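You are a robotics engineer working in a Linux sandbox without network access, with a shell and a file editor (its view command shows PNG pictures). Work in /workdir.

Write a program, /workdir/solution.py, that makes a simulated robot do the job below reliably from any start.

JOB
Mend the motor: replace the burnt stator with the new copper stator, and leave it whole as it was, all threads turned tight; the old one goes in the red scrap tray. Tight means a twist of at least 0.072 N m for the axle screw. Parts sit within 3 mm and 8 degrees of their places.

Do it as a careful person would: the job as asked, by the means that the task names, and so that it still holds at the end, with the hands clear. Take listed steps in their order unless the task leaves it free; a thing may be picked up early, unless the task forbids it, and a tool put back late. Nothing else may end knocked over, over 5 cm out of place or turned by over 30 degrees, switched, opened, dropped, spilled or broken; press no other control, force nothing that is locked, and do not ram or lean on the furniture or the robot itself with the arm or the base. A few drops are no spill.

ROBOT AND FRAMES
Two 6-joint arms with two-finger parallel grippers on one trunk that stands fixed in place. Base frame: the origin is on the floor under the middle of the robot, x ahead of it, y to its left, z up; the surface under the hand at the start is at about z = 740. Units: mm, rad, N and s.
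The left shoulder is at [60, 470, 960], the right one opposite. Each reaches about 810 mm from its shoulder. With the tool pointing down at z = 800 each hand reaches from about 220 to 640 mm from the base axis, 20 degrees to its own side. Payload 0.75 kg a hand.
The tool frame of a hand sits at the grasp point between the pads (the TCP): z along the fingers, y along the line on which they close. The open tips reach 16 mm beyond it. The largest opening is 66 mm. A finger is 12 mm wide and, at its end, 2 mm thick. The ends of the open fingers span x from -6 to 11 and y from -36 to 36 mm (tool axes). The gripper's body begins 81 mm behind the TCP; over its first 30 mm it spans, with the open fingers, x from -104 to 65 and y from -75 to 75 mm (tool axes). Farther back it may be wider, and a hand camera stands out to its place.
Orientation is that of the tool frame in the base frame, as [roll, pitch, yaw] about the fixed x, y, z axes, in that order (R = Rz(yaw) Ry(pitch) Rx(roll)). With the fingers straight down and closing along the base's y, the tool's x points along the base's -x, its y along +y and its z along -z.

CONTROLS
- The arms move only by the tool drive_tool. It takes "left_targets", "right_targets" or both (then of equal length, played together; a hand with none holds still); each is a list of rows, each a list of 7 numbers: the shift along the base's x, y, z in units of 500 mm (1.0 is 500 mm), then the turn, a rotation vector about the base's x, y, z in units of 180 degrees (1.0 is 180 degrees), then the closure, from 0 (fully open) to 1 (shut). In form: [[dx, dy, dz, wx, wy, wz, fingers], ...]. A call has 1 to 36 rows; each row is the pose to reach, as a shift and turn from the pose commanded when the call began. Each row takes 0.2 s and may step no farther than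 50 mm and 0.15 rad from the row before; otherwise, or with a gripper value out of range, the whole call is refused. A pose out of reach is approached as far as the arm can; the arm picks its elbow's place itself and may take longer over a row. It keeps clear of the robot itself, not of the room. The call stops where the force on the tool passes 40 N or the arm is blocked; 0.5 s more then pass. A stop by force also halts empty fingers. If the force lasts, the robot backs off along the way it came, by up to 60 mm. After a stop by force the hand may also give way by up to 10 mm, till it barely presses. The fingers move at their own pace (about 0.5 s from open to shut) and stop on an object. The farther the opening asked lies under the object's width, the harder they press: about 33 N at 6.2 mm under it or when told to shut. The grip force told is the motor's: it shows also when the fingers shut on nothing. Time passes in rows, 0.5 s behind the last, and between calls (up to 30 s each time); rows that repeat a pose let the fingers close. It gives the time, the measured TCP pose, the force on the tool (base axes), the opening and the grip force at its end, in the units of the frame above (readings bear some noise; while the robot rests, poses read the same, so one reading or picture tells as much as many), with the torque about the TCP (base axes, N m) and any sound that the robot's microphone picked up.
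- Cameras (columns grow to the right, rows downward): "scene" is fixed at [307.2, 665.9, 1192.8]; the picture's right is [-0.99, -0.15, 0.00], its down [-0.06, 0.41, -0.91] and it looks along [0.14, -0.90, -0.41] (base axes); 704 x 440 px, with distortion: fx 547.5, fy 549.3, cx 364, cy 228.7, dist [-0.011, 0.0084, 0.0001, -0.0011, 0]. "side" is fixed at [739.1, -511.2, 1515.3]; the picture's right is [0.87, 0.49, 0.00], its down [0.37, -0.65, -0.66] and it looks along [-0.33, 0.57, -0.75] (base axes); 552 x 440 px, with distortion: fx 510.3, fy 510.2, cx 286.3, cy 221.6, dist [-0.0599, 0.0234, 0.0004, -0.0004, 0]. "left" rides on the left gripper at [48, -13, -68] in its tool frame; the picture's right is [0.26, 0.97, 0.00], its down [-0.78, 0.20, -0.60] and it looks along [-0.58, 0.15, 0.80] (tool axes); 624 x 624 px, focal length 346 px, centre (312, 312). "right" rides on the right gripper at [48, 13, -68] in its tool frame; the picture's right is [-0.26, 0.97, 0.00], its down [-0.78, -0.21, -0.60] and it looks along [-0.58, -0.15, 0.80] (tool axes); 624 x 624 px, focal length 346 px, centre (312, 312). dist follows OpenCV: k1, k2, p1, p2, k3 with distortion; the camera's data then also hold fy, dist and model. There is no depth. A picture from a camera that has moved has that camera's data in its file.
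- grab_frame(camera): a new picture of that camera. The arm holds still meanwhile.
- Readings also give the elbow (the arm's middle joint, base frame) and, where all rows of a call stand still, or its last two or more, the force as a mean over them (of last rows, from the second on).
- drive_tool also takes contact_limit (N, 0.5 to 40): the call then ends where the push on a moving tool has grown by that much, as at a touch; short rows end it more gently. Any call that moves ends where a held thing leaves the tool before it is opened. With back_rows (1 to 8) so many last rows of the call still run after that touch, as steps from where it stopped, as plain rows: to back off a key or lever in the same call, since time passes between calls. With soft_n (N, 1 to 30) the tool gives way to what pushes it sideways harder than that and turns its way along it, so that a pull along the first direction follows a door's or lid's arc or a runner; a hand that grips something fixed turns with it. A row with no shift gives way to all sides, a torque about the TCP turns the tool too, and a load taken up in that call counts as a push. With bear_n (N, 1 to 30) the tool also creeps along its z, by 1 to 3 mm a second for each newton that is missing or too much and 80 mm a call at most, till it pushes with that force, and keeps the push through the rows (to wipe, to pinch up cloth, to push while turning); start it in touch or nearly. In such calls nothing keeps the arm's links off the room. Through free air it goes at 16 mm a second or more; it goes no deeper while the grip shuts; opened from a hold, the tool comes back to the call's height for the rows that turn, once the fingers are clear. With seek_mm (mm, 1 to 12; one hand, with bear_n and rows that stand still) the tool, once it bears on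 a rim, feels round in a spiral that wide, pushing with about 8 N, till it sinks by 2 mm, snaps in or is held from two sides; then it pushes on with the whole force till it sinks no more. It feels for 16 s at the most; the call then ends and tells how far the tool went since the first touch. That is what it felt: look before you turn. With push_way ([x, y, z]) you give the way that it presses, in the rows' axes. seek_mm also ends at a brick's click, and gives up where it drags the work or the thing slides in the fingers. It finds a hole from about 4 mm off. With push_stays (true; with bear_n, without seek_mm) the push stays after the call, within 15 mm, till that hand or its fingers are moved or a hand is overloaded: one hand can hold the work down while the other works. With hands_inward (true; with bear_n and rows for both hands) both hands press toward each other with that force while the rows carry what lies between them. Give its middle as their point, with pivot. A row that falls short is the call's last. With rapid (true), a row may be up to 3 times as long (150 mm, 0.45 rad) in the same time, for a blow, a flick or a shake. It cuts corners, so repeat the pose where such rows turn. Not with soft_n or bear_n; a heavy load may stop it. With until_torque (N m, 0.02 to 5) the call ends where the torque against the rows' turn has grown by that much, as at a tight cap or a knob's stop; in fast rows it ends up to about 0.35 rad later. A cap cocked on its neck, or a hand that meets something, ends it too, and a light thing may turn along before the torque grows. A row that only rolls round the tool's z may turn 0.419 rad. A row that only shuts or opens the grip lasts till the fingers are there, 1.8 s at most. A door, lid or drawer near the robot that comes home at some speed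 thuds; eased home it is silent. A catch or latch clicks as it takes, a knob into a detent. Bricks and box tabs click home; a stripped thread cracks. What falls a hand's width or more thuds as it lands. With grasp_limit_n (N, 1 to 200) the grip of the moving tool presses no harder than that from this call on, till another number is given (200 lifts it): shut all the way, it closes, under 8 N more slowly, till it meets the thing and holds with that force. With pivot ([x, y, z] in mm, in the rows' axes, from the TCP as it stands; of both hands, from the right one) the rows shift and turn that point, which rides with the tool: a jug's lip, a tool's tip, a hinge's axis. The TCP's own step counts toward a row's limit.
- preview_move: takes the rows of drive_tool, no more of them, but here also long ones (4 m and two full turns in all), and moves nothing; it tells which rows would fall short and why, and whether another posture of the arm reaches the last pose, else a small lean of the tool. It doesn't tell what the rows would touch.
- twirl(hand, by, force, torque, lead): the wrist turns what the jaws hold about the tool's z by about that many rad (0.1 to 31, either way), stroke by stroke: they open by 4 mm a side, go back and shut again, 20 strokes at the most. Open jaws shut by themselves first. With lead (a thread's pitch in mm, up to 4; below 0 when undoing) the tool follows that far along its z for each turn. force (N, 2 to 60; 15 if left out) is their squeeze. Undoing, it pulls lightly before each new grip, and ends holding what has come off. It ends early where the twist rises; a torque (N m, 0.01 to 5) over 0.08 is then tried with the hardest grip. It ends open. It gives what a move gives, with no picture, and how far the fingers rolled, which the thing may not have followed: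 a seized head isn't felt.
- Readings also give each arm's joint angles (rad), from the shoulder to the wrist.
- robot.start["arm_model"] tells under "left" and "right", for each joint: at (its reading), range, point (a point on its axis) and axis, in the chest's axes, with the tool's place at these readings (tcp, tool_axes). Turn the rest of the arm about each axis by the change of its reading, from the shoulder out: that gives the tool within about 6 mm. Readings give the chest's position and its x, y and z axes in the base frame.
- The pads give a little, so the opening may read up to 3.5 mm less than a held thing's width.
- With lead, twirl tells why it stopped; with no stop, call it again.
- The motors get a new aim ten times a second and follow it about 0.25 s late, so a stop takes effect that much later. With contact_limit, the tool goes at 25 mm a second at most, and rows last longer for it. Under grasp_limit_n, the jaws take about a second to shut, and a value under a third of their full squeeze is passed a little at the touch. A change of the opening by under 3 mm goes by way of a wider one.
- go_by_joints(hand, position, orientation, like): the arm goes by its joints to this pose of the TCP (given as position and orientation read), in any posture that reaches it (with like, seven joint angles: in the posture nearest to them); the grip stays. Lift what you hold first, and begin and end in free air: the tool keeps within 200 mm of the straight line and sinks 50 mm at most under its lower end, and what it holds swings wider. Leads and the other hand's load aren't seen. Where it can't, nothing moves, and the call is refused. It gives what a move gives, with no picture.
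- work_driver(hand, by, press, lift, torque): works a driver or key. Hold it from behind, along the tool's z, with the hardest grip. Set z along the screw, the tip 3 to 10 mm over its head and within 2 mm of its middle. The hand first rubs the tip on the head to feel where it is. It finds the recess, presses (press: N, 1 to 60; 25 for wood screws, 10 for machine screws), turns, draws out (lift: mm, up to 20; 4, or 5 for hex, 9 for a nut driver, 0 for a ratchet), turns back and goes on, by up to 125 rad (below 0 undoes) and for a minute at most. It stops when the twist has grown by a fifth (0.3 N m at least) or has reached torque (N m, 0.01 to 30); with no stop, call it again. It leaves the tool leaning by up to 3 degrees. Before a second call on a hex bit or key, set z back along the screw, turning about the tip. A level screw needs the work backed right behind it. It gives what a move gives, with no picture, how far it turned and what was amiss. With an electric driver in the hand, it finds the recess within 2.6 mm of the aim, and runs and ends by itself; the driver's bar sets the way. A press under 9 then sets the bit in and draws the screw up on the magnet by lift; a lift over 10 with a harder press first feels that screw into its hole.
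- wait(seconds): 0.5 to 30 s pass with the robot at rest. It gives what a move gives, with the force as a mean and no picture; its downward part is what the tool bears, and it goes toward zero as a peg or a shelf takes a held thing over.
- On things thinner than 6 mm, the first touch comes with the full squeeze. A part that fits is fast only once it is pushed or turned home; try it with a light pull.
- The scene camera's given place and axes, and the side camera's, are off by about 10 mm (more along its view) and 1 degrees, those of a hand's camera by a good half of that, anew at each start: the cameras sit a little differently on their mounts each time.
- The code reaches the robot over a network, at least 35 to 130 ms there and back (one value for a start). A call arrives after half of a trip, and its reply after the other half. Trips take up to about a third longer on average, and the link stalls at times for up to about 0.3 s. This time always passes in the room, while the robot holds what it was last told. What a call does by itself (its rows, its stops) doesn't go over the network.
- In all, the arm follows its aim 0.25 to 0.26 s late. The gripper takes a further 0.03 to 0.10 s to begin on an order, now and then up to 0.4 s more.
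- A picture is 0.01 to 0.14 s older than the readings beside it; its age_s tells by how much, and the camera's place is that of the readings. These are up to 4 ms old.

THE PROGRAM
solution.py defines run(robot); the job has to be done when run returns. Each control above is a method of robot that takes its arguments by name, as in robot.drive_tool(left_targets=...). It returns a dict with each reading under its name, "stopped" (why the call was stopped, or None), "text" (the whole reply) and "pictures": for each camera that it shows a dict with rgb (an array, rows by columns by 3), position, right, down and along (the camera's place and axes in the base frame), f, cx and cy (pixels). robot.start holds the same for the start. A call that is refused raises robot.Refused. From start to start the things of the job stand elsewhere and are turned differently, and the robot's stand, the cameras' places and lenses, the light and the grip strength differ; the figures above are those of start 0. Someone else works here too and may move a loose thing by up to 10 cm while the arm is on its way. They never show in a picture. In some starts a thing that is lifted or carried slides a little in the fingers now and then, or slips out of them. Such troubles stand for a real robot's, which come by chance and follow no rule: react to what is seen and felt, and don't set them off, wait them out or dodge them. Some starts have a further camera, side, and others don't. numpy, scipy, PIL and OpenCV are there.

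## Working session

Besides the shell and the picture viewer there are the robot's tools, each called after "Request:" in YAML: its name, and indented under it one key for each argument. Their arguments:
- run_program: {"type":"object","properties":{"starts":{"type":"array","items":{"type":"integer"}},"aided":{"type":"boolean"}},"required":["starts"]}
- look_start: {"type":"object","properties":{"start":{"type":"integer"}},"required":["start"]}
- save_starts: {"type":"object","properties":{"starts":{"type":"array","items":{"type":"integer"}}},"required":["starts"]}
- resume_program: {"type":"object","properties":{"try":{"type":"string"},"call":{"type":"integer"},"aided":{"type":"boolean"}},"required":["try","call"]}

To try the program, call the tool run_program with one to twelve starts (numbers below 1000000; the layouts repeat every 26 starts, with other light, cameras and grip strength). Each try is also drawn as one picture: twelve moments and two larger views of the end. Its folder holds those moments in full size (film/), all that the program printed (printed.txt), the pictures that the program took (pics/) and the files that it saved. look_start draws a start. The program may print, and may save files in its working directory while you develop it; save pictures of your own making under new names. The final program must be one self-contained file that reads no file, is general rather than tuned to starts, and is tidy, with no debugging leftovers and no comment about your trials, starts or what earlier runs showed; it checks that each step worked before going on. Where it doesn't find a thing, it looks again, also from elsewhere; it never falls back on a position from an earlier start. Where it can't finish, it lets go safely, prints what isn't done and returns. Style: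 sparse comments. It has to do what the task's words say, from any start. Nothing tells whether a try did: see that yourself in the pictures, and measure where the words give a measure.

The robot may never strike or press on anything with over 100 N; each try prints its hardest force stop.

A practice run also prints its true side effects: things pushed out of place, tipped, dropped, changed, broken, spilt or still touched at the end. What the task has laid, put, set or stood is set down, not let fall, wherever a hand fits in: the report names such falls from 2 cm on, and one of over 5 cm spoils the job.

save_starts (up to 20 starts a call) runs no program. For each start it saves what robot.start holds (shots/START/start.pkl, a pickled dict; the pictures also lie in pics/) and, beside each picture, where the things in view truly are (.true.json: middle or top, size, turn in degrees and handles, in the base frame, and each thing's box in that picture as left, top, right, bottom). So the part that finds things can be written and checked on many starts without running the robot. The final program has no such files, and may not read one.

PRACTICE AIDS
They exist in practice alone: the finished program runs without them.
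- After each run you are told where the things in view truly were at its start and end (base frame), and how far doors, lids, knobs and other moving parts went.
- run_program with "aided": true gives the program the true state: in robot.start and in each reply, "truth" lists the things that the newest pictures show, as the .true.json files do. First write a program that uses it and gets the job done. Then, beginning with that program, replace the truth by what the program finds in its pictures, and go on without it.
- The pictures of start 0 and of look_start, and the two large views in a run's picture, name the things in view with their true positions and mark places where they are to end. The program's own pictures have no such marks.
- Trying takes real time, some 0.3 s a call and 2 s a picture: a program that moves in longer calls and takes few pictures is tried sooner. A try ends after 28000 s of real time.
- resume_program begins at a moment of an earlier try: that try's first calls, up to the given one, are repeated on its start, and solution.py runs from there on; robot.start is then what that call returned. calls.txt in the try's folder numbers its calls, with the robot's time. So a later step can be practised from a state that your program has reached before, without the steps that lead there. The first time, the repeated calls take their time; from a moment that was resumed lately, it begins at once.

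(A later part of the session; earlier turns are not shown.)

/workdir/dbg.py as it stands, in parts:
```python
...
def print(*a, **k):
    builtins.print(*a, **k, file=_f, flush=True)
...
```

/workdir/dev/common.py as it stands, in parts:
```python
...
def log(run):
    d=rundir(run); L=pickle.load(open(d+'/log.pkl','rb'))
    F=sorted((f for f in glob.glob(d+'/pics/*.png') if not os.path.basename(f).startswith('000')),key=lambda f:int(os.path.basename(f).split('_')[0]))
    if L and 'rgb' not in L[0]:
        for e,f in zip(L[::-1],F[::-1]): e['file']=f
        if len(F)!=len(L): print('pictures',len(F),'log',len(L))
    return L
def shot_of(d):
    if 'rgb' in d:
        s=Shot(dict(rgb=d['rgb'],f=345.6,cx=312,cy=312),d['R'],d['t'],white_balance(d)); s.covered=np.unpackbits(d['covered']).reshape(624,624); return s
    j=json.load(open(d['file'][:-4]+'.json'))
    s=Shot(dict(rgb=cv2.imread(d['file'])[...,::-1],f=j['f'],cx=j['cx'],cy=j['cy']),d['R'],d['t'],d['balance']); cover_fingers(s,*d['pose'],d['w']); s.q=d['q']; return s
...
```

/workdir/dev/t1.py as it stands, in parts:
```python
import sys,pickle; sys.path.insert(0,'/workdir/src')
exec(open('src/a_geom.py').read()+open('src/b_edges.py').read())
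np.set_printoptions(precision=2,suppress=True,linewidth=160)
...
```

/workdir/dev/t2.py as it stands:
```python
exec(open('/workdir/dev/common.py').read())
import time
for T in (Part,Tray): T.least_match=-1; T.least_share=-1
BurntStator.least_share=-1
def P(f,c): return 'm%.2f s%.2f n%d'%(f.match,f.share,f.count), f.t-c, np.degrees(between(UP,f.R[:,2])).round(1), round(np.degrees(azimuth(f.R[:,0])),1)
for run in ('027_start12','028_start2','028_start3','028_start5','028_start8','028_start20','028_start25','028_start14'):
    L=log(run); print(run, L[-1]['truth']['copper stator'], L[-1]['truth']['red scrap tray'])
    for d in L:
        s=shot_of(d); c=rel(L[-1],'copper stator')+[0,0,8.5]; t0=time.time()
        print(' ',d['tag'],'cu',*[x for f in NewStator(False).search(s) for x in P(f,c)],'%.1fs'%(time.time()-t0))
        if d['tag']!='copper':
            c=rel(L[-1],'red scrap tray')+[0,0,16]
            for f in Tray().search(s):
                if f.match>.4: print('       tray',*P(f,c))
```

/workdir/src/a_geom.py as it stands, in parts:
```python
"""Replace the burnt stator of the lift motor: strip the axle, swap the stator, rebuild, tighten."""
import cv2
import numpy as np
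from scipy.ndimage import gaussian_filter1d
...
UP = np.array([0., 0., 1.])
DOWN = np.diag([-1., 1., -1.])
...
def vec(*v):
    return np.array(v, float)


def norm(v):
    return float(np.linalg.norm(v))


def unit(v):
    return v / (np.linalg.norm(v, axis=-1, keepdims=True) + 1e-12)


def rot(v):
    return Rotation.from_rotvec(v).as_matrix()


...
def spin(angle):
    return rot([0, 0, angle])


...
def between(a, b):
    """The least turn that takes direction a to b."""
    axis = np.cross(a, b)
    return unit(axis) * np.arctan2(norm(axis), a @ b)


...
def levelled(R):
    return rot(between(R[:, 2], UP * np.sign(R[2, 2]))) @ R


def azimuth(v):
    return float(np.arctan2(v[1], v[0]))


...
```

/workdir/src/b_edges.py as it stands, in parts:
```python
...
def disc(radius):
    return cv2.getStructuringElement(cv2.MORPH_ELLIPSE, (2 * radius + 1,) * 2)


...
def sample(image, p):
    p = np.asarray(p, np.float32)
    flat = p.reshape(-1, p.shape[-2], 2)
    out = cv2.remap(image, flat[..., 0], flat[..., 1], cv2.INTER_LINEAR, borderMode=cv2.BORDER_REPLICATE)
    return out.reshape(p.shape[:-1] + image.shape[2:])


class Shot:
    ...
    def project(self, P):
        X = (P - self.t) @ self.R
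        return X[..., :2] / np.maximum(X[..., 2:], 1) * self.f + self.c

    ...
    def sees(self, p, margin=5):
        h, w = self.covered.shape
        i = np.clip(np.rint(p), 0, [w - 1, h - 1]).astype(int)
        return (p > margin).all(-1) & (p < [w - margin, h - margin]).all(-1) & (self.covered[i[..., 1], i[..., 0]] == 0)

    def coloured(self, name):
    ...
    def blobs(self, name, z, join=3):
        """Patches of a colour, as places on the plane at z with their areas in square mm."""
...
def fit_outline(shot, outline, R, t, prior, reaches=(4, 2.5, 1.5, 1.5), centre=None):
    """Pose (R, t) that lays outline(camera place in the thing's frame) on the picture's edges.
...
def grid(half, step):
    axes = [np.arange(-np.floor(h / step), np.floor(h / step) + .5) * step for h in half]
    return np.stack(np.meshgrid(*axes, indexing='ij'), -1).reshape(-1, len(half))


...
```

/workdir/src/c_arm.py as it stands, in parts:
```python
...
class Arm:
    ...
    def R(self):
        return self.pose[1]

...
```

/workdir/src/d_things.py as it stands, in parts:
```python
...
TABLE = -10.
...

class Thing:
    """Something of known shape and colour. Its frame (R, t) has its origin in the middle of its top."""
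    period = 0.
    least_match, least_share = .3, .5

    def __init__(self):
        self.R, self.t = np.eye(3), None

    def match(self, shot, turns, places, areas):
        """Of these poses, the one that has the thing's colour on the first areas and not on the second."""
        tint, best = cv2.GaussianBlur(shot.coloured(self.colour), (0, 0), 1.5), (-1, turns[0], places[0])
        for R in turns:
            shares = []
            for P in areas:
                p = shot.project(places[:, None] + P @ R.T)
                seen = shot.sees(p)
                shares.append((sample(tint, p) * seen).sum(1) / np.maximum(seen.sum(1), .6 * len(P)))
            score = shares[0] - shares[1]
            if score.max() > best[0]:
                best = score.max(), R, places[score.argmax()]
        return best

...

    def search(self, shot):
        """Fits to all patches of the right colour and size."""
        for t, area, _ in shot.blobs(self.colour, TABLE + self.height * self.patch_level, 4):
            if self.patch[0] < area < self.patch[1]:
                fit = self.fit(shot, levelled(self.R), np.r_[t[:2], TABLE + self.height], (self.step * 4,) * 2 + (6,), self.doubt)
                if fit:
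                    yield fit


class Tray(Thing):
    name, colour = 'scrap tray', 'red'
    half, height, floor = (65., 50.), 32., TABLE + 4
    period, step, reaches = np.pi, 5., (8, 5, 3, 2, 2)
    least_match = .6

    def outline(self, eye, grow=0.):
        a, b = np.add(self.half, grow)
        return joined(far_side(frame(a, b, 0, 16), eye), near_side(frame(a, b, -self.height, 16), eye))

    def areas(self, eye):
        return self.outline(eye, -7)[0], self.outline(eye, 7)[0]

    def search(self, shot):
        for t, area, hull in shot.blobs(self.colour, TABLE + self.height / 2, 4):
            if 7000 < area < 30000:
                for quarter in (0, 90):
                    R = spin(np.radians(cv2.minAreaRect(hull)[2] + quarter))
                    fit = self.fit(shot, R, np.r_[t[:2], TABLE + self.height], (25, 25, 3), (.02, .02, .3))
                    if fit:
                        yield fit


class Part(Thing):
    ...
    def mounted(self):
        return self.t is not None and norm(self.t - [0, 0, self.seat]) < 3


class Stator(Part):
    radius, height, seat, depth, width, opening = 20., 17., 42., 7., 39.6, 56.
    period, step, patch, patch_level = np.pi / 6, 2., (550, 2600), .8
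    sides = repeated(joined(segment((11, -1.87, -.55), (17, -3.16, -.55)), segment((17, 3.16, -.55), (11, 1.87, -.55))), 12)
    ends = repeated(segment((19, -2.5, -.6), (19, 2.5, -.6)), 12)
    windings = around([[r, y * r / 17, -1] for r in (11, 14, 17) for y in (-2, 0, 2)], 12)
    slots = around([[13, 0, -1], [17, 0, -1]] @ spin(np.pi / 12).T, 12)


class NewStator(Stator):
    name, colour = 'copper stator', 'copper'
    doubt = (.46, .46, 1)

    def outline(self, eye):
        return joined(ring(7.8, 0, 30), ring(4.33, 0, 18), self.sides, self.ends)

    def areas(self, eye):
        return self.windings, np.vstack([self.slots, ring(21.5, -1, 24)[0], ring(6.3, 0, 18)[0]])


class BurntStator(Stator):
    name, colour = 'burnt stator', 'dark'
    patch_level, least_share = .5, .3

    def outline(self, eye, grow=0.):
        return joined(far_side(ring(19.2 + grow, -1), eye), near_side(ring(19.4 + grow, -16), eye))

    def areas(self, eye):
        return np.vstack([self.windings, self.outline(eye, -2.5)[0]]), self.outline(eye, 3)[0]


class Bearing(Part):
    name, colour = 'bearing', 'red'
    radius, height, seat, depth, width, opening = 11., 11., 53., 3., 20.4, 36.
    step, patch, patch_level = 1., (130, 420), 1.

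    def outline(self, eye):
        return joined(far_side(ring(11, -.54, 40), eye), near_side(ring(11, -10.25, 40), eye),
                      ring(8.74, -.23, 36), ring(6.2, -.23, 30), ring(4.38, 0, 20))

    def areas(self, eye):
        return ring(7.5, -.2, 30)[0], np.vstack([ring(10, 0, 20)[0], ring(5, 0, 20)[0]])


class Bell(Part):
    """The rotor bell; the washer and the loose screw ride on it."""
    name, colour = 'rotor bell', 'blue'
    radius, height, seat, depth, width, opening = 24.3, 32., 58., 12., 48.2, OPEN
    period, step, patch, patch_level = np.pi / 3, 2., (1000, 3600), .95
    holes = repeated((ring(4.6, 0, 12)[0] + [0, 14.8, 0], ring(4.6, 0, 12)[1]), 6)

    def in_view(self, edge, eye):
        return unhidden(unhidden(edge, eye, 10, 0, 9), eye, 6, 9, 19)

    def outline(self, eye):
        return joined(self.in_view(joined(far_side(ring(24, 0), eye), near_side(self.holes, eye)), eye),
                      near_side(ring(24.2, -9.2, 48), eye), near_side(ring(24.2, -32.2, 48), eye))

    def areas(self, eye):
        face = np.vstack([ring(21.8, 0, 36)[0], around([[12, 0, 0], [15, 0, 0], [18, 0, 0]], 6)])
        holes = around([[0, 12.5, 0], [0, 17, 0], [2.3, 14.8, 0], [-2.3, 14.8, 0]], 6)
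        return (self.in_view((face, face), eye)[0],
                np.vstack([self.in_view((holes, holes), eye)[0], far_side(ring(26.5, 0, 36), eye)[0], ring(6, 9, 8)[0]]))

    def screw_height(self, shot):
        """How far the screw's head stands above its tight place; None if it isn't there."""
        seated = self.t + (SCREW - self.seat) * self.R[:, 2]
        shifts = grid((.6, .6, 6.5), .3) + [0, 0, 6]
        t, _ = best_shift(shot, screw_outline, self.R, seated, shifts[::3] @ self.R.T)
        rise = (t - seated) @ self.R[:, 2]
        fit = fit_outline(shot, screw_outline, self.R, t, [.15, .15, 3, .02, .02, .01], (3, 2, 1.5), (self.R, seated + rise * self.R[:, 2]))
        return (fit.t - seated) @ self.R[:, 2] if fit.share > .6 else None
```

View /workdir/m.png

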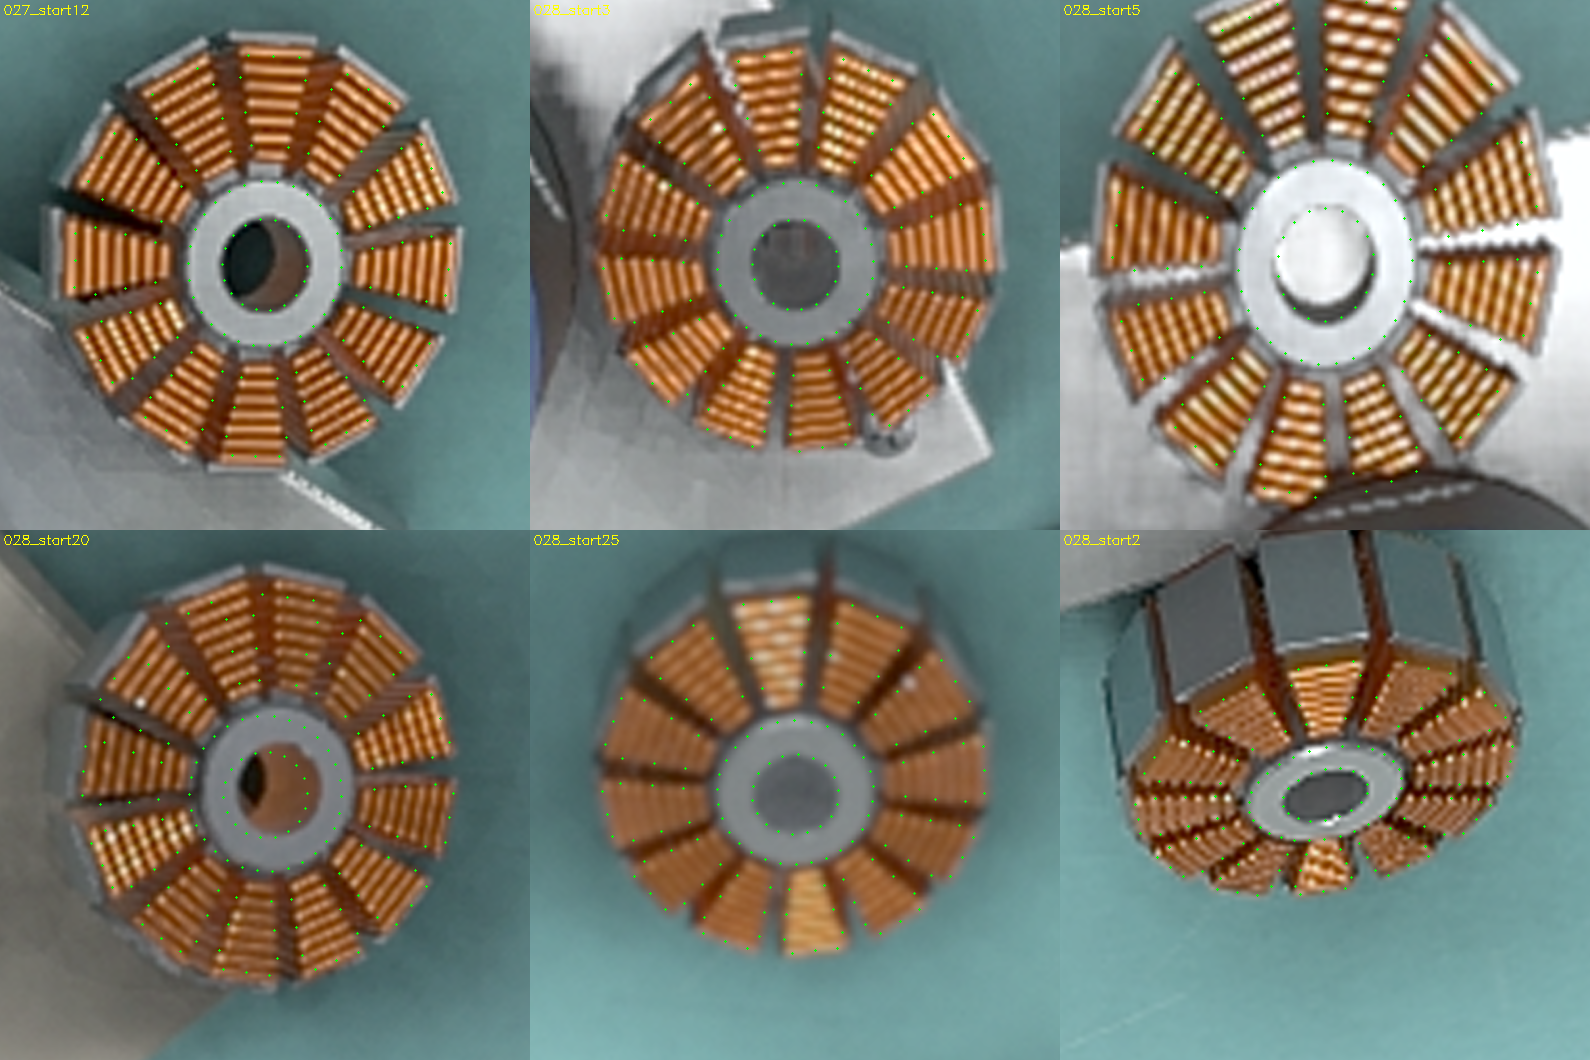

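```bash
cd /workdir; python3 - <<'E'
s=open('src/d_things.py').read()
a=s.index("    def match(self, shot, turns"); b=s.index("    def search(self, shot):")
s=s[:a]+'''    def prepare(self, shot, t):
        """The picture to fit edges in, and how much each of its pixels has the thing's colour."""
        return shot, cv2.GaussianBlur(shot.coloured(self.colour), (0, 0), 1.5)

    def fit(self, shot, R, t, shift, turn, axes=np.eye(3)):
        """The pose that the picture shows within about shift and turn (along these axes) of R, t; None if it isn't there."""
        shot, tint = self.prepare(shot, t)
        areas, shift, turn = self.areas((shot.t - t) @ R), vec(*shift), vec(*turn)
        sight = rot(between(UP, unit(t - shot.t))) * [1, 1, 2.5]

        def places(middle, count, step):
            P = middle + grid((count * step,) * 3, step) @ sight.T
            return P[(np.abs((P - t) @ axes) <= shift + 1.5 * step).all(1) | (P == middle).all(1)]

        def best(turns, places):
            scores = [coverage(shot, tint, areas, Q, places) for Q in turns]
            i, k = np.unravel_index(np.argmax(scores), np.shape(scores))
            return turns[i], places[k], scores[i][k]

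        spins = [R @ spin(a) for a in np.unique(np.arange(-4, 5) * self.period / 9) if abs(a) <= turn[2]]
        turns = [rot(axes @ w) @ S for w in grid(turn * [1, 1, 0], .15) if norm(w) <= turn.max() for S in spins]
        R1, t1, _ = best(spins, places(t, 5, self.step))
        for step in (self.step / 2, self.step / 3):
            R1, t1, _ = best(turns, t1 + grid((step, step, 0), step) @ sight.T)
            R1, t1, _ = best([R1], places(t1, 3, step))
        both = np.kron(np.eye(2), axes)
        fit = fit_outline(shot, self.outline, R1, t1, both @ np.diag(1 / np.r_[shift, turn] ** 2) @ both.T, self.reaches, (R, t))
        fit.match = coverage(shot, tint, areas, fit.R, fit.t[None])[0]
        return fit if fit.match > self.least_match and fit.share > self.least_share else None

'''+s[b:]
s=s.replace('''class Thing:''','''def coverage(shot, tint, areas, R, places):
    """For each place of a thing, how much more of its first areas than of its second ones is tinted."""
    shares = []
    for P in areas:
        p = shot.project(places[:, None] + P @ R.T)
        seen = shot.sees(p)
        shares.append((sample(tint, p) * seen).sum(1) / np.maximum(seen.sum(1), .6 * len(P)))
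    return shares[0] - shares[1]


class Thing:''')
s=s.replace('''    doubt = (.46, .46, 1)
''','''    doubt, reaches = (.46, .46, 1), (3, 2, 2, 1.5, 1.5)

    def prepare(self, shot, t):
        """Closing the dark lines between the wires leaves the edges of the windings."""
        shot = copy.copy(shot)
        shot.image = cv2.morphologyEx(shot.image, cv2.MORPH_CLOSE, disc(int(np.clip(.5 * shot.f[0] / norm(t - shot.t) + .5, 1, 3))))
        orange = cv2.GaussianBlur(np.minimum(shot.image[..., 0] - shot.image[..., 2], 2.5 * (shot.image[..., 1] - shot.image[..., 2])), (0, 0), 1)
        return shot, np.clip(orange / 110, 0, 1)
''')
s=s.replace("np.r_[t[:2], TABLE + self.height], (self.step * 4,) * 2 + (6,), self.doubt)","t + (TABLE + self.height + 4 - t[2]) * (shot.t - t) / (shot.t - t)[2] * (self.patch_level > .7) + UP * (self.patch_level < .7) * (TABLE + self.height + 4 - t[2]), (self.step * 5,) * 2 + (7,), self.doubt)")
open('src/d_things.py','w').write(s)
s=open('src/a_geom.py').read()
s=s.replace('import cv2\n','import copy\n\nimport cv2\n')
open('src/a_geom.py','w').write(s)
s=open('dev/t2.py').read()
s=s.replace("if d['tag']!='copper':","if 0:")
open('dev/t2.py','w').write(s)
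E
python3 dev/t2.py | grep -v "cu 0.0s"
```

```text
027_start12 ([403.0, -77.0, 754.0], 91.0, 16) ([335.0, 96.0, 756.0], -77.0, 0)
  tour cu m0.68 s0.96 n82 [-1.13  3.09 -3.5 ] [  0.6 -16.7   0. ] 0.1 0.5s
  tour cu m0.66 s0.83 n130 [-3.01  0.8  -1.73] [  6.9 -13.    0. ] 1.6 0.5s
  tour cu m0.74 s0.83 n130 [-2.25  0.06 -1.85] [ -5.9 -13.    0. ] -0.5 0.5s
  survey cu m0.85 s0.90 n141 [-1.76  0.93 -3.67] [  0.6 -15.3   0. ] 0.8 0.6s
  survey cu m0.82 s0.96 n150 [-1.1   0.54 -3.39] [  0.4 -16.6   0. ] 0.5 0.5s
  survey cu m0.86 s0.97 n94 [-2.55  1.24 -3.37] [  0.6 -15.8   0. ] 0.5 0.4s
  survey cu m0.82 s0.90 n81 [-1.73  0.64 -3.68] [  3.  -16.8   0. ] -0.3 0.4s
  copper cu m0.82 s0.84 n131 [-0.74  0.18 -2.84] [  5.6 -16.    0. ] 0.1 0.4s
  copper cu m0.90 s0.91 n142 [-0.89 -0.3  -3.27] [  1.  -17.3   0. ] 0.4 0.4s
  copper cu m0.84 s0.93 n145 [-1.08  0.37 -3.68] [  1.2 -17.1   0. ] 0.1 0.5s
028_start2 ([527.0, -3.0, 754.0], 79.0, 16) ([350.0, 138.0, 756.0], -114.0, 0)
  tour cu m0.48 s0.79 n124 [ 2.59  0.08 -0.31] [ 0.1 15.7 -0. ] -11.4 0.4s
  tour cu m0.29 s0.75 n117 [ 1.45 -0.04 -0.69] [-1.6 15.3  0. ] -12.6 0.4s
  survey cu m0.54 s0.94 n146 [ 2.05  0.12 -0.5 ] [ 0.8 16.2 -0. ] -11.4 0.4s
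  survey cu m0.44 s0.92 n140 [1.94 0.04 0.26] [-0.4 16.1  0. ] -11.6 0.4s
  copper cu m0.52 s0.96 n150 [2.1  0.19 0.46] [-0.7 15.9  0. ] -11.5 0.4s
  copper cu m0.53 s0.97 n151 [1.63 0.3  0.67] [ 0.  16.2 -0. ] -11.4 0.5s
  copper cu m0.58 s0.94 n147 [1.52 0.42 0.1 ] [-0.2 15.9  0. ] -11.5 0.5s
028_start3 ([378.0, -125.0, 759.0], 11.0, 0) ([321.0, -13.0, 756.0], -86.0, 0)
  tour cu m0.65 s0.87 n135 [ 1.29  1.47 -3.82] [ 1.1 -1.4  0. ] 10.0 0.4s
  tour cu m0.58 s0.85 n132 [ 0.51 -0.43 -3.9 ] [-2.4 -4.6  0. ] 9.9 0.4s
  tour cu m0.74 s0.91 n142 [ 0.11 -0.02 -1.05] [-1.1 -1.5  0. ] 10.8 0.4s
  survey cu m0.75 s0.90 n141 [ 1.21 -0.19 -3.11] [ 0.9 -0.8  0. ] 10.4 0.5s
  survey cu m0.66 s0.91 n142 [ 1.22  0.63 -2.38] [-0.1 -1.   0. ] 10.5 0.5s
  survey cu m0.86 s0.72 n113 [ 0.39  0.07 -3.74] [-9.5 -4.8  0. ] 10.4 0.4s
  survey cu m0.81 s0.72 n113 [ 1.04  0.7  -6.76] [ 3.4 -7.5  0. ] 10.0 0.5s
  copper cu m0.73 s0.92 n143 [ 1.09  0.76 -2.71] [-0.2 -0.5  0. ] 10.5 0.5s
  copper cu m0.70 s0.96 n149 [ 1.06 -0.01 -1.85] [ 0.7 -1.6  0. ] 10.7 0.4s
  copper cu m0.77 s0.94 n147 [ 0.6   0.34 -1.44] [ 1.6  0.3 -0. ] 10.9 0.4s
028_start5 ([475.0, -102.0, 759.0], -109.0, 0) ([381.0, 55.0, 756.0], -81.0, 0)
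  tour cu m0.59 s0.90 n140 [ 1.14  0.44 -3.95] [-0.4 -0.8  0. ] 10.2 0.4s
  tour cu m0.38 s0.83 n130 [ 1.86  0.5  -4.27] [ 1.5 -2.3  0. ] 10.6 0.5s
  tour cu m0.50 s0.91 n142 [ 0.08  0.16 -1.9 ] [-0.5 -2.6  0. ] 10.9 0.4s
  survey cu m0.54 s0.87 n136 [ 0.54  0.31 -2.27] [ 1.3 -1.8  0. ] 10.6 0.4s
  survey cu m0.56 s0.92 n144 [ 1.02  0.72 -0.79] [ 0.6 -0.6  0. ] 10.5 0.5s
  survey cu m0.74 s0.71 n110 [ 0.63 -0.54 -5.98] [ 6.5 -4.8  0. ] 10.1 0.5s
  survey cu m0.72 s0.71 n110 [0.42 0.41 2.62] [-8.1  0.9  0. ] 9.8 0.5s
  copper cu m0.54 s0.90 n140 [ 0.27  0.13 -1.1 ] [ 0.9 -0.7  0. ] 11.0 0.4s
  copper cu m0.58 s0.92 n143 [ 0.48  0.24 -2.12] [-0.8 -1.2  0. ] 10.6 0.5s
  copper cu m0.59 s0.93 n145 [ 0.5   0.55 -1.99] [ 1.5 -0.4  0. ] 11.1 0.4s
028_start8 ([567.0, -31.0, 755.0], 7.0, 18) ([450.0, -39.0, 756.0], -104.0, 0)
  tour cu m0.30 s0.76 n118 [ 1.23 -1.65 -0.68] [17.1  0.5 -0. ] 5.2 0.4s
  copper cu m0.54 s0.95 n148 [-1.87 -1.86 -1.24] [18.4  2.7 -0. ] 7.2 0.4s
  copper cu m0.50 s0.96 n149 [-1.48 -1.56 -1.31] [18.1  3.2 -0. ] 7.3 0.4s
  copper cu m0.51 s0.94 n146 [-1.37 -1.68 -1.22] [17.8  2.6 -0. ] 7.0 0.5s
028_start20 ([370.0, -54.0, 757.0], -50.0, 26) ([369.0, 118.0, 756.0], -72.0, 0)
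  tour cu m0.47 s0.90 n140 [-1.18  2.48 -1.06] [-20.9 -14.4   0. ] 10.7 0.4s
  tour cu m0.55 s0.96 n149 [-0.97  2.94 -0.23] [-18.7 -14.8   0. ] 11.7 0.4s
  survey cu m0.26 s0.50 n58 [-4.17 10.2  -3.66] [14.9 25.6 -0. ] 2.5 0.4s
  copper cu m0.58 s0.96 n150 [-1.58  3.16 -1.08] [-21.2 -14.3   0. ] 11.4 0.4s
  copper cu m0.61 s0.90 n140 [-1.09  3.15 -1.41] [-20.8 -15.3   0. ] 11.5 0.4s
  copper cu m0.54 s0.99 n154 [-1.39  3.64 -0.84] [-21.5 -14.4   0. ] 11.1 0.4s
028_start25 ([606.0, -170.0, 749.0], 34.0, 0) ([370.0, -14.0, 756.0], -98.0, 0)
  tour cu m0.47 s0.85 n132 [-2.6   0.01  1.91] [-0.8  0.3  0. ] 4.5 0.4s
  tour cu m0.37 s0.72 n112 [-7.05  2.93  4.08] [ 0.7  0.  -0. ] 5.1 0.4s
  survey cu m0.27 s0.63 n99 [-4.68 -1.74  3.12] [-1.8 -0.3  0. ] 2.2 0.4s
  survey cu m0.61 s0.99 n147 [-0.36  1.02 -0.74] [-0.4 -0.6  0. ] 3.8 0.4s
  survey cu m0.59 s0.96 n149 [-1.48  0.13  0.99] [-0.4  0.7  0. ] 3.6 0.5s
  copper cu m0.65 s0.97 n151 [-0.02  0.02  0.1 ] [-1.2  0.3  0. ] 3.7 0.5s
  copper cu m0.63 s0.98 n153 [ 0.    0.64 -0.34] [ 0.2  1.2 -0. ] 3.7 0.4s
  copper cu m0.67 s0.95 n148 [ 0.67 -0.39 -0.27] [-1.7 -0.2  0. ] 3.7 0.5s
028_start14 ([483.0, 187.0, 749.0], 150.0, 0) ([358.0, 172.0, 756.0], -95.0, 0)
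  tour cu m0.45 s0.75 n117 [-3.52 -5.05  5.27] [-1.6 -0.3  0. ] -0.9 0.4s
```

```bash
cd /workdir; python3 - <<'E'
s=open('src/d_things.py').read()
a=s.index('''    def search(self, shot):
        """Fits'''); b=s.index("class Tray")
s=s[:a].rstrip()+'\n\n\n'+s[b:]
s=s.replace('''        return self.t is not None and norm(self.t - [0, 0, self.seat]) < 3
''','''        return self.t is not None and norm(self.t - [0, 0, self.seat]) < 3

    def search(self, shot):
        """Fits to all patches of the right colour and size, on the table or on something low."""
        top = TABLE + 5 + self.height
        for t, area, _ in shot.blobs(self.colour, top - self.patch_depth, 4):
            if self.patch[0] < area < self.patch[1]:
                fit = self.fit(shot, levelled(self.R), np.r_[t[:2], top], (self.radius / 2, self.radius / 2, 7), self.doubt)
                if fit:
                    yield fit
''')
s=s.replace("period, step, patch, patch_level = np.pi / 6, 2., (550, 2600), .8","period, step, patch, patch_depth = np.pi / 6, 2., (550, 2600), 2.")
s=s.replace("patch_level, least_share = .5, .3","patch_depth, least_share = 8.5, .3")
s=s.replace("step, patch, patch_level = 1., (130, 420), 1.","step, patch, patch_depth = 1., (130, 420), 0.")
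s=s.replace("period, step, patch, patch_level = np.pi / 3, 2., (1000, 3600), .95","period, step, patch, patch_depth = np.pi / 3, 2., (1000, 3600), 2.")
open('src/d_things.py','w').write(s)
E
cat > dev/t4.py <<'E'
exec(open('/workdir/dev/common.py').read())
import time
for T in (Part,Tray,BurntStator): T.least_match=-1; T.least_share=-1
c=vec(473.68,-155.15,749.3)
A,B,C,D=log('013'),log('015'),log('014'),log('017')
def S(d): s=shot_of(d); s.t=s.t-c; return s
def P(f): return 'm%.2f s%.2f n%d'%(f.match,f.share,f.count), f.t, np.degrees(between(UP,f.R[:,2])).round(1), round(np.degrees(azimuth(f.R[:,0])),1)
for T,ds in ((Bell,[A[i] for i in (0,1,2,3,4,5,6)]+[B[12],B[13]]+D[:10]),(Bearing,[A[9],A[10],A[11],A[14]]),(BurntStator,[A[9],A[14],A[15],A[16],C[1]])):
    for d in ds:
        p=T(); s=S(d); t0=time.time(); f=p.fit(s,p.R,p.t,(3,3,3),(.01,.01,.5)); p.R,p.t=f.R,f.t
        g=fit_outline(s,base_outline,np.eye(3),np.zeros(3),[2,2,2,.004,.004,.01])
        print(T.name,d['tag'],*P(f),'%.1fs'%(time.time()-t0),p.screw_height(s) if T is Bell else '','base %.2f %d'%(g.share,g.count),g.t)
for T,ds in ((Bell,[A[8],B[7],B[8],C[1]]),(Bearing,[A[13],B[0],B[1]]),(BurntStator,[A[13],A[8],B[0]])):
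    for d in ds:
        for f in T().search(S(d)): print('search',T.name,d['tag'],*P(f))
for T,ds in ((Bell,[A[6],A[7],B[9],B[10],B[11]]),(Bearing,[A[11],A[12],B[2],B[3],B[4],B[5]]),(BurntStator,[A[16],A[17],C[0],C[1],C[2],C[3]])):
    for d in ds:
        s=S(d); p,R=d['p']-c,d['Rt']; t=p+R@vec(3,0,10-T.depth); f=T().fit(s,R@DOWN,t,(5,.3,5),(.02,.3,.5),R)
        print('held',T.name,d['tag'],*P(f),(f.t-p)@R)
E
python3 dev/t4.py
```

```text
rotor bell screw m0.91 s0.97 n85 [ 0.22  0.39 58.66] [ 0.3 -0.2  0. ] -0.4 0.1s None base 0.94 88 [-0.69  0.73 -1.2 ]
rotor bell screw2 m0.95 s0.94 n75 [ 0.51  0.23 58.71] [ 0.3 -0.2  0. ] -0.4 0.1s 4.369196446694181 base 0.95 89 [-0.3   0.49 -1.  ]
rotor bell screw3 m0.93 s0.97 n69 [ 0.47 -0.11 58.46] [ 0.4 -0.2  0. ] -0.4 0.1s None base 0.95 84 [-0.35  0.19 -0.89]
rotor bell screw4 m0.91 s0.96 n77 [ 0.34  0.14 58.37] [ 0.5 -0.2  0. ] -0.5 0.1s 4.756361366994203 base 0.55 46 [ 0.18  0.48 -0.4 ]
rotor bell rotor bell above m0.93 s0.98 n99 [-0.39 -0.34 58.18] [ 0.2  0.2 -0. ] -0.5 0.1s 4.969797673345737 base 0.82 84 [ 0.2  -0.41 -0.45]
rotor bell rotor bell at m0.83 s0.39 n33 [-2.67  0.23 59.43] [ 0.1  0.2 -0. ] 3.7 0.1s None base 0.87 67 [ 0.12 -0.31 -0.8 ]
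rotor bell rotor bell grip m0.91 s0.28 n20 [-1.76 -0.1  57.64] [-0.1  0.2  0. ] -0.6 0.1s 5.970730731194113 base 0.85 66 [ 0.14 -0.29 -0.98]
rotor bell rotor bell in m0.95 s0.40 n27 [-1.74 -0.62 58.82] [ 0.4 -0.1  0. ] -1.6 0.1s None base 0.86 63 [ 0.28 -0.43 -0.89]
rotor bell rotor bell left m0.98 s0.90 n92 [-0.32 -0.69 57.87] [ 0.2  0.2 -0. ] -1.3 0.1s 4.442706223336187 base 0.80 81 [ 0.25 -0.41 -0.83]
rotor bell s0 m0.98 s0.96 n72 [ 0.52 -0.3  57.95] [ 0.3 -0.2  0. ] -0.5 0.1s 5.407329192506331 base 0.96 101 [-0.37  0.37 -1.09]
rotor bell s1 m0.96 s0.47 n35 [ 1.48 -0.34 59.28] [ 0.2 -0.1  0. ] 1.9 0.1s 4.616866533353452 base 0.97 102 [-0.53  0.52 -1.12]
rotor bell s2 m0.97 s0.93 n70 [ 0.4  -0.05 58.  ] [ 0.4 -0.2  0. ] -0.6 0.1s 3.495042540905661 base 0.97 102 [-0.46  0.6  -1.08]
rotor bell s3 m0.96 s0.95 n71 [ 0.57 -0.18 57.97] [ 0.3 -0.2  0. ] -0.5 0.1s 2.6818617979575565 base 0.96 100 [-0.38  0.5  -1.17]
rotor bell s4 m0.97 s0.59 n43 [ 1.   -0.26 59.19] [-0.1 -0.3  0. ] 1.2 0.1s 1.9572913530779048 base 0.95 99 [-0.59  0.56 -0.87]
rotor bell s5 m0.97 s0.95 n71 [ 0.43 -0.2  58.23] [ 0.3 -0.2  0. ] -0.3 0.1s 1.2665798014008793 base 0.96 100 [-0.49  0.42 -0.94]
rotor bell s6 m0.97 s0.93 n69 [ 0.34 -0.4  58.14] [ 0.3 -0.2  0. ] -0.5 0.1s 0.6247359112091985 base 0.97 102 [-0.54  0.28 -1.  ]
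rotor bell s7 m0.97 s0.96 n70 [ 0.57 -0.2  58.18] [ 0.3 -0.2  0. ] -0.5 0.1s 0.076322141029389 base 0.97 101 [-0.27  0.52 -0.89]
rotor bell s8 m0.99 s0.95 n69 [ 0.3  -0.26 58.22] [ 0.4 -0.1  0. ] -0.6 0.1s 0.1149690838673118 base 0.94 98 [-0.58  0.44 -0.82]
rotor bell seated m0.98 s1.00 n75 [ 0.22 -0.17 58.06] [ 0.3 -0.2  0. ] -0.7 0.1s 0.08187939157165969 base 0.99 104 [-0.65  0.58 -1.11]
bearing ball bearing above m0.81 s0.87 n109 [-0.25 -1.01 52.58] [-0.1 -0.2  0. ] -2.8 0.1s  base 0.80 77 [ 0.02 -0.51 -0.75]
bearing ball bearing at m0.77 s0.79 n100 [-0.3  -0.98 52.62] [ 0.  -0.1  0. ] 0.5 0.0s  base 0.84 69 [ 0.31 -0.51 -0.99]
bearing ball bearing grip m0.73 s0.73 n75 [-0.07 -0.54 53.95] [ 0.2  0.1 -0. ] 7.3 0.1s  base 0.80 67 [ 0.42 -0.49 -0.79]
bearing burnt stator above m0.00 s0.38 n48 [ 3.86 -4.29 55.71] [-0. -0.  0.] 0.0 0.0s  base 0.83 73 [ 0.16  0.05 -0.33]
burnt stator ball bearing above m0.33 s0.50 n36 [-1.88  0.26 40.91] [-0.1 -0.   0. ] -2.2 0.1s  base 0.80 77 [ 0.02 -0.51 -0.75]
burnt stator burnt stator above m0.46 s0.44 n32 [-1.03 -0.53 40.94] [-0.   0.1  0. ] -3.1 0.1s  base 0.83 73 [ 0.16  0.05 -0.33]
burnt stator burnt stator at m0.46 s0.43 n31 [-0.7   0.01 41.02] [ 0.2  0.1 -0. ] -1.2 0.1s  base 0.89 66 [ 0.12 -0.07 -0.63]
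burnt stator burnt stator grip m0.57 s0.33 n18 [-2.72 -0.45 40.57] [-0.1  0.1  0. ] -0.3 0.1s  base 0.73 55 [ 0.36 -0.2  -0.41]
burnt stator bare m0.20 s0.25 n15 [ 0.63 -6.93 44.37] [ 0. -0.  0.] 0.2 0.1s  base 0.48 43 [-0.59  0.73 -1.66]
search rotor bell rotor bell parked m0.95 s0.97 n99 [-41.19 100.44  21.81] [-0.1 -0.4  0. ] -0.6
search rotor bell rotor bell above m0.92 s0.98 n100 [-42.23  99.79  21.86] [ 0.1 -0.4  0. ] -0.7
search rotor bell rotor bell at m0.75 s0.55 n48 [-40.47  99.23  20.54] [-0.3  1.3  0. ] 4.5
search rotor bell bare m0.96 s0.94 n101 [-41.96  99.92  23.07] [ 1.  -0.5  0. ] -0.8
search bearing ball bearing parked m0.89 s0.65 n82 [-96.01  46.09   5.82] [ 0.2  0.2 -0. ] -12.7
search bearing ball bearing above m0.88 s0.63 n79 [-95.96  46.49   5.86] [ 0.   0.2 -0. ] -15.1
search bearing ball bearing at m0.77 s0.27 n34 [-97.78  46.3    6.15] [ 0.1 -0.3  0. ] -0.2
held rotor bell rotor bell grip m0.86 s0.44 n30 [-1.62 -0.85 58.77] [ 0.1  0.8 -0. ] -2.0 [ 4.88  0.19 -3.71]
held rotor bell rotor bell up m0.89 s0.88 n61 [ -3.44  -2.81 107.54] [-0.6  0.   0. ] -0.4 [ 3.72  0.06 -2.46]
held rotor bell rotor bell grip m0.71 s0.49 n34 [-41.72  99.27  20.47] [-0.4 -3.2  0. ] -1.9 [ 5.2  -0.03 -2.59]
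held rotor bell rotor bell up m0.93 s0.36 n28 [  0.76  -4.06 125.19] [-0.2 -9.4  0. ] 2.1 [ 4.08 -0.12  0.81]
held rotor bell rotor bell over m0.96 s0.28 n21 [-0.54 -2.   65.57] [ 0.  -9.1  0. ] 0.4 [ 4.75 -0.19  0.08]
held bearing ball bearing grip m0.73 s0.74 n78 [ 0.47 -0.7  53.08] [ 0.4  0.3 -0. ] -0.3 [2.75 0.03 6.11]
held bearing ball bearing up m0.97 s0.83 n87 [ -0.8   -1.61 107.09] [-0.2  0.6  0. ] -5.1 [2.79 0.05 6.12]
held bearing ball bearing grip m0.98 s0.85 n88 [-93.47  46.39   0.7 ] [ 0.3 -0.2  0. ] 1.9 [ 3.06 -0.03  6.36]
held bearing ball bearing up m0.99 s0.82 n84 [  0.22  -2.6  121.2 ] [-0.3 -0.   0. ] -3.4 [3.24 0.05 6.11]
held bearing ball bearing over m0.98 s0.84 n87 [ 1.22  0.27 75.72] [-0.2  0.6  0. ] 1.0 [3.19 0.02 6.14]
held bearing ball bearing in m0.96 s0.84 n87 [ 3.78  0.11 69.91] [-1.1 15.3  0. ] 9.8 [3.01 0.25 3.31]
held burnt stator burnt stator grip m0.31 s0.52 n28 [-0.08 -0.95 40.96] [-0.3 -2.2  0. ] -1.6 [ 3.37 -0.05  1.88]
held burnt stator burnt stator up m0.54 s0.31 n17 [-3.47 -2.13 91.42] [-0.2  2.7  0. ] 6.6 [ 5.43 -0.07  1.43]
held burnt stator up m0.37 s0.39 n21 [-2.44 -1.52 98.78] [-0.9  8.3  0. ] 10.0 [ 4.05 -0.03  1.48]
held burnt stator bare m0.92 s0.56 n30 [-34.56  31.3  137.16] [-0.3 -6.   0. ] -1.3 [4.32 0.08 3.75]
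held burnt stator bare2 m0.88 s0.57 n31 [-69.31   1.73 101.25] [ -0.3 -15.5   0. ] 5.7 [2.25 0.12 2.05]
held burnt stator over m0.55 s0.40 n22 [-1.84 -0.97 80.23] [-0.1  0.6  0. ] 1.3 [ 4.74 -0.05  2.62]
```

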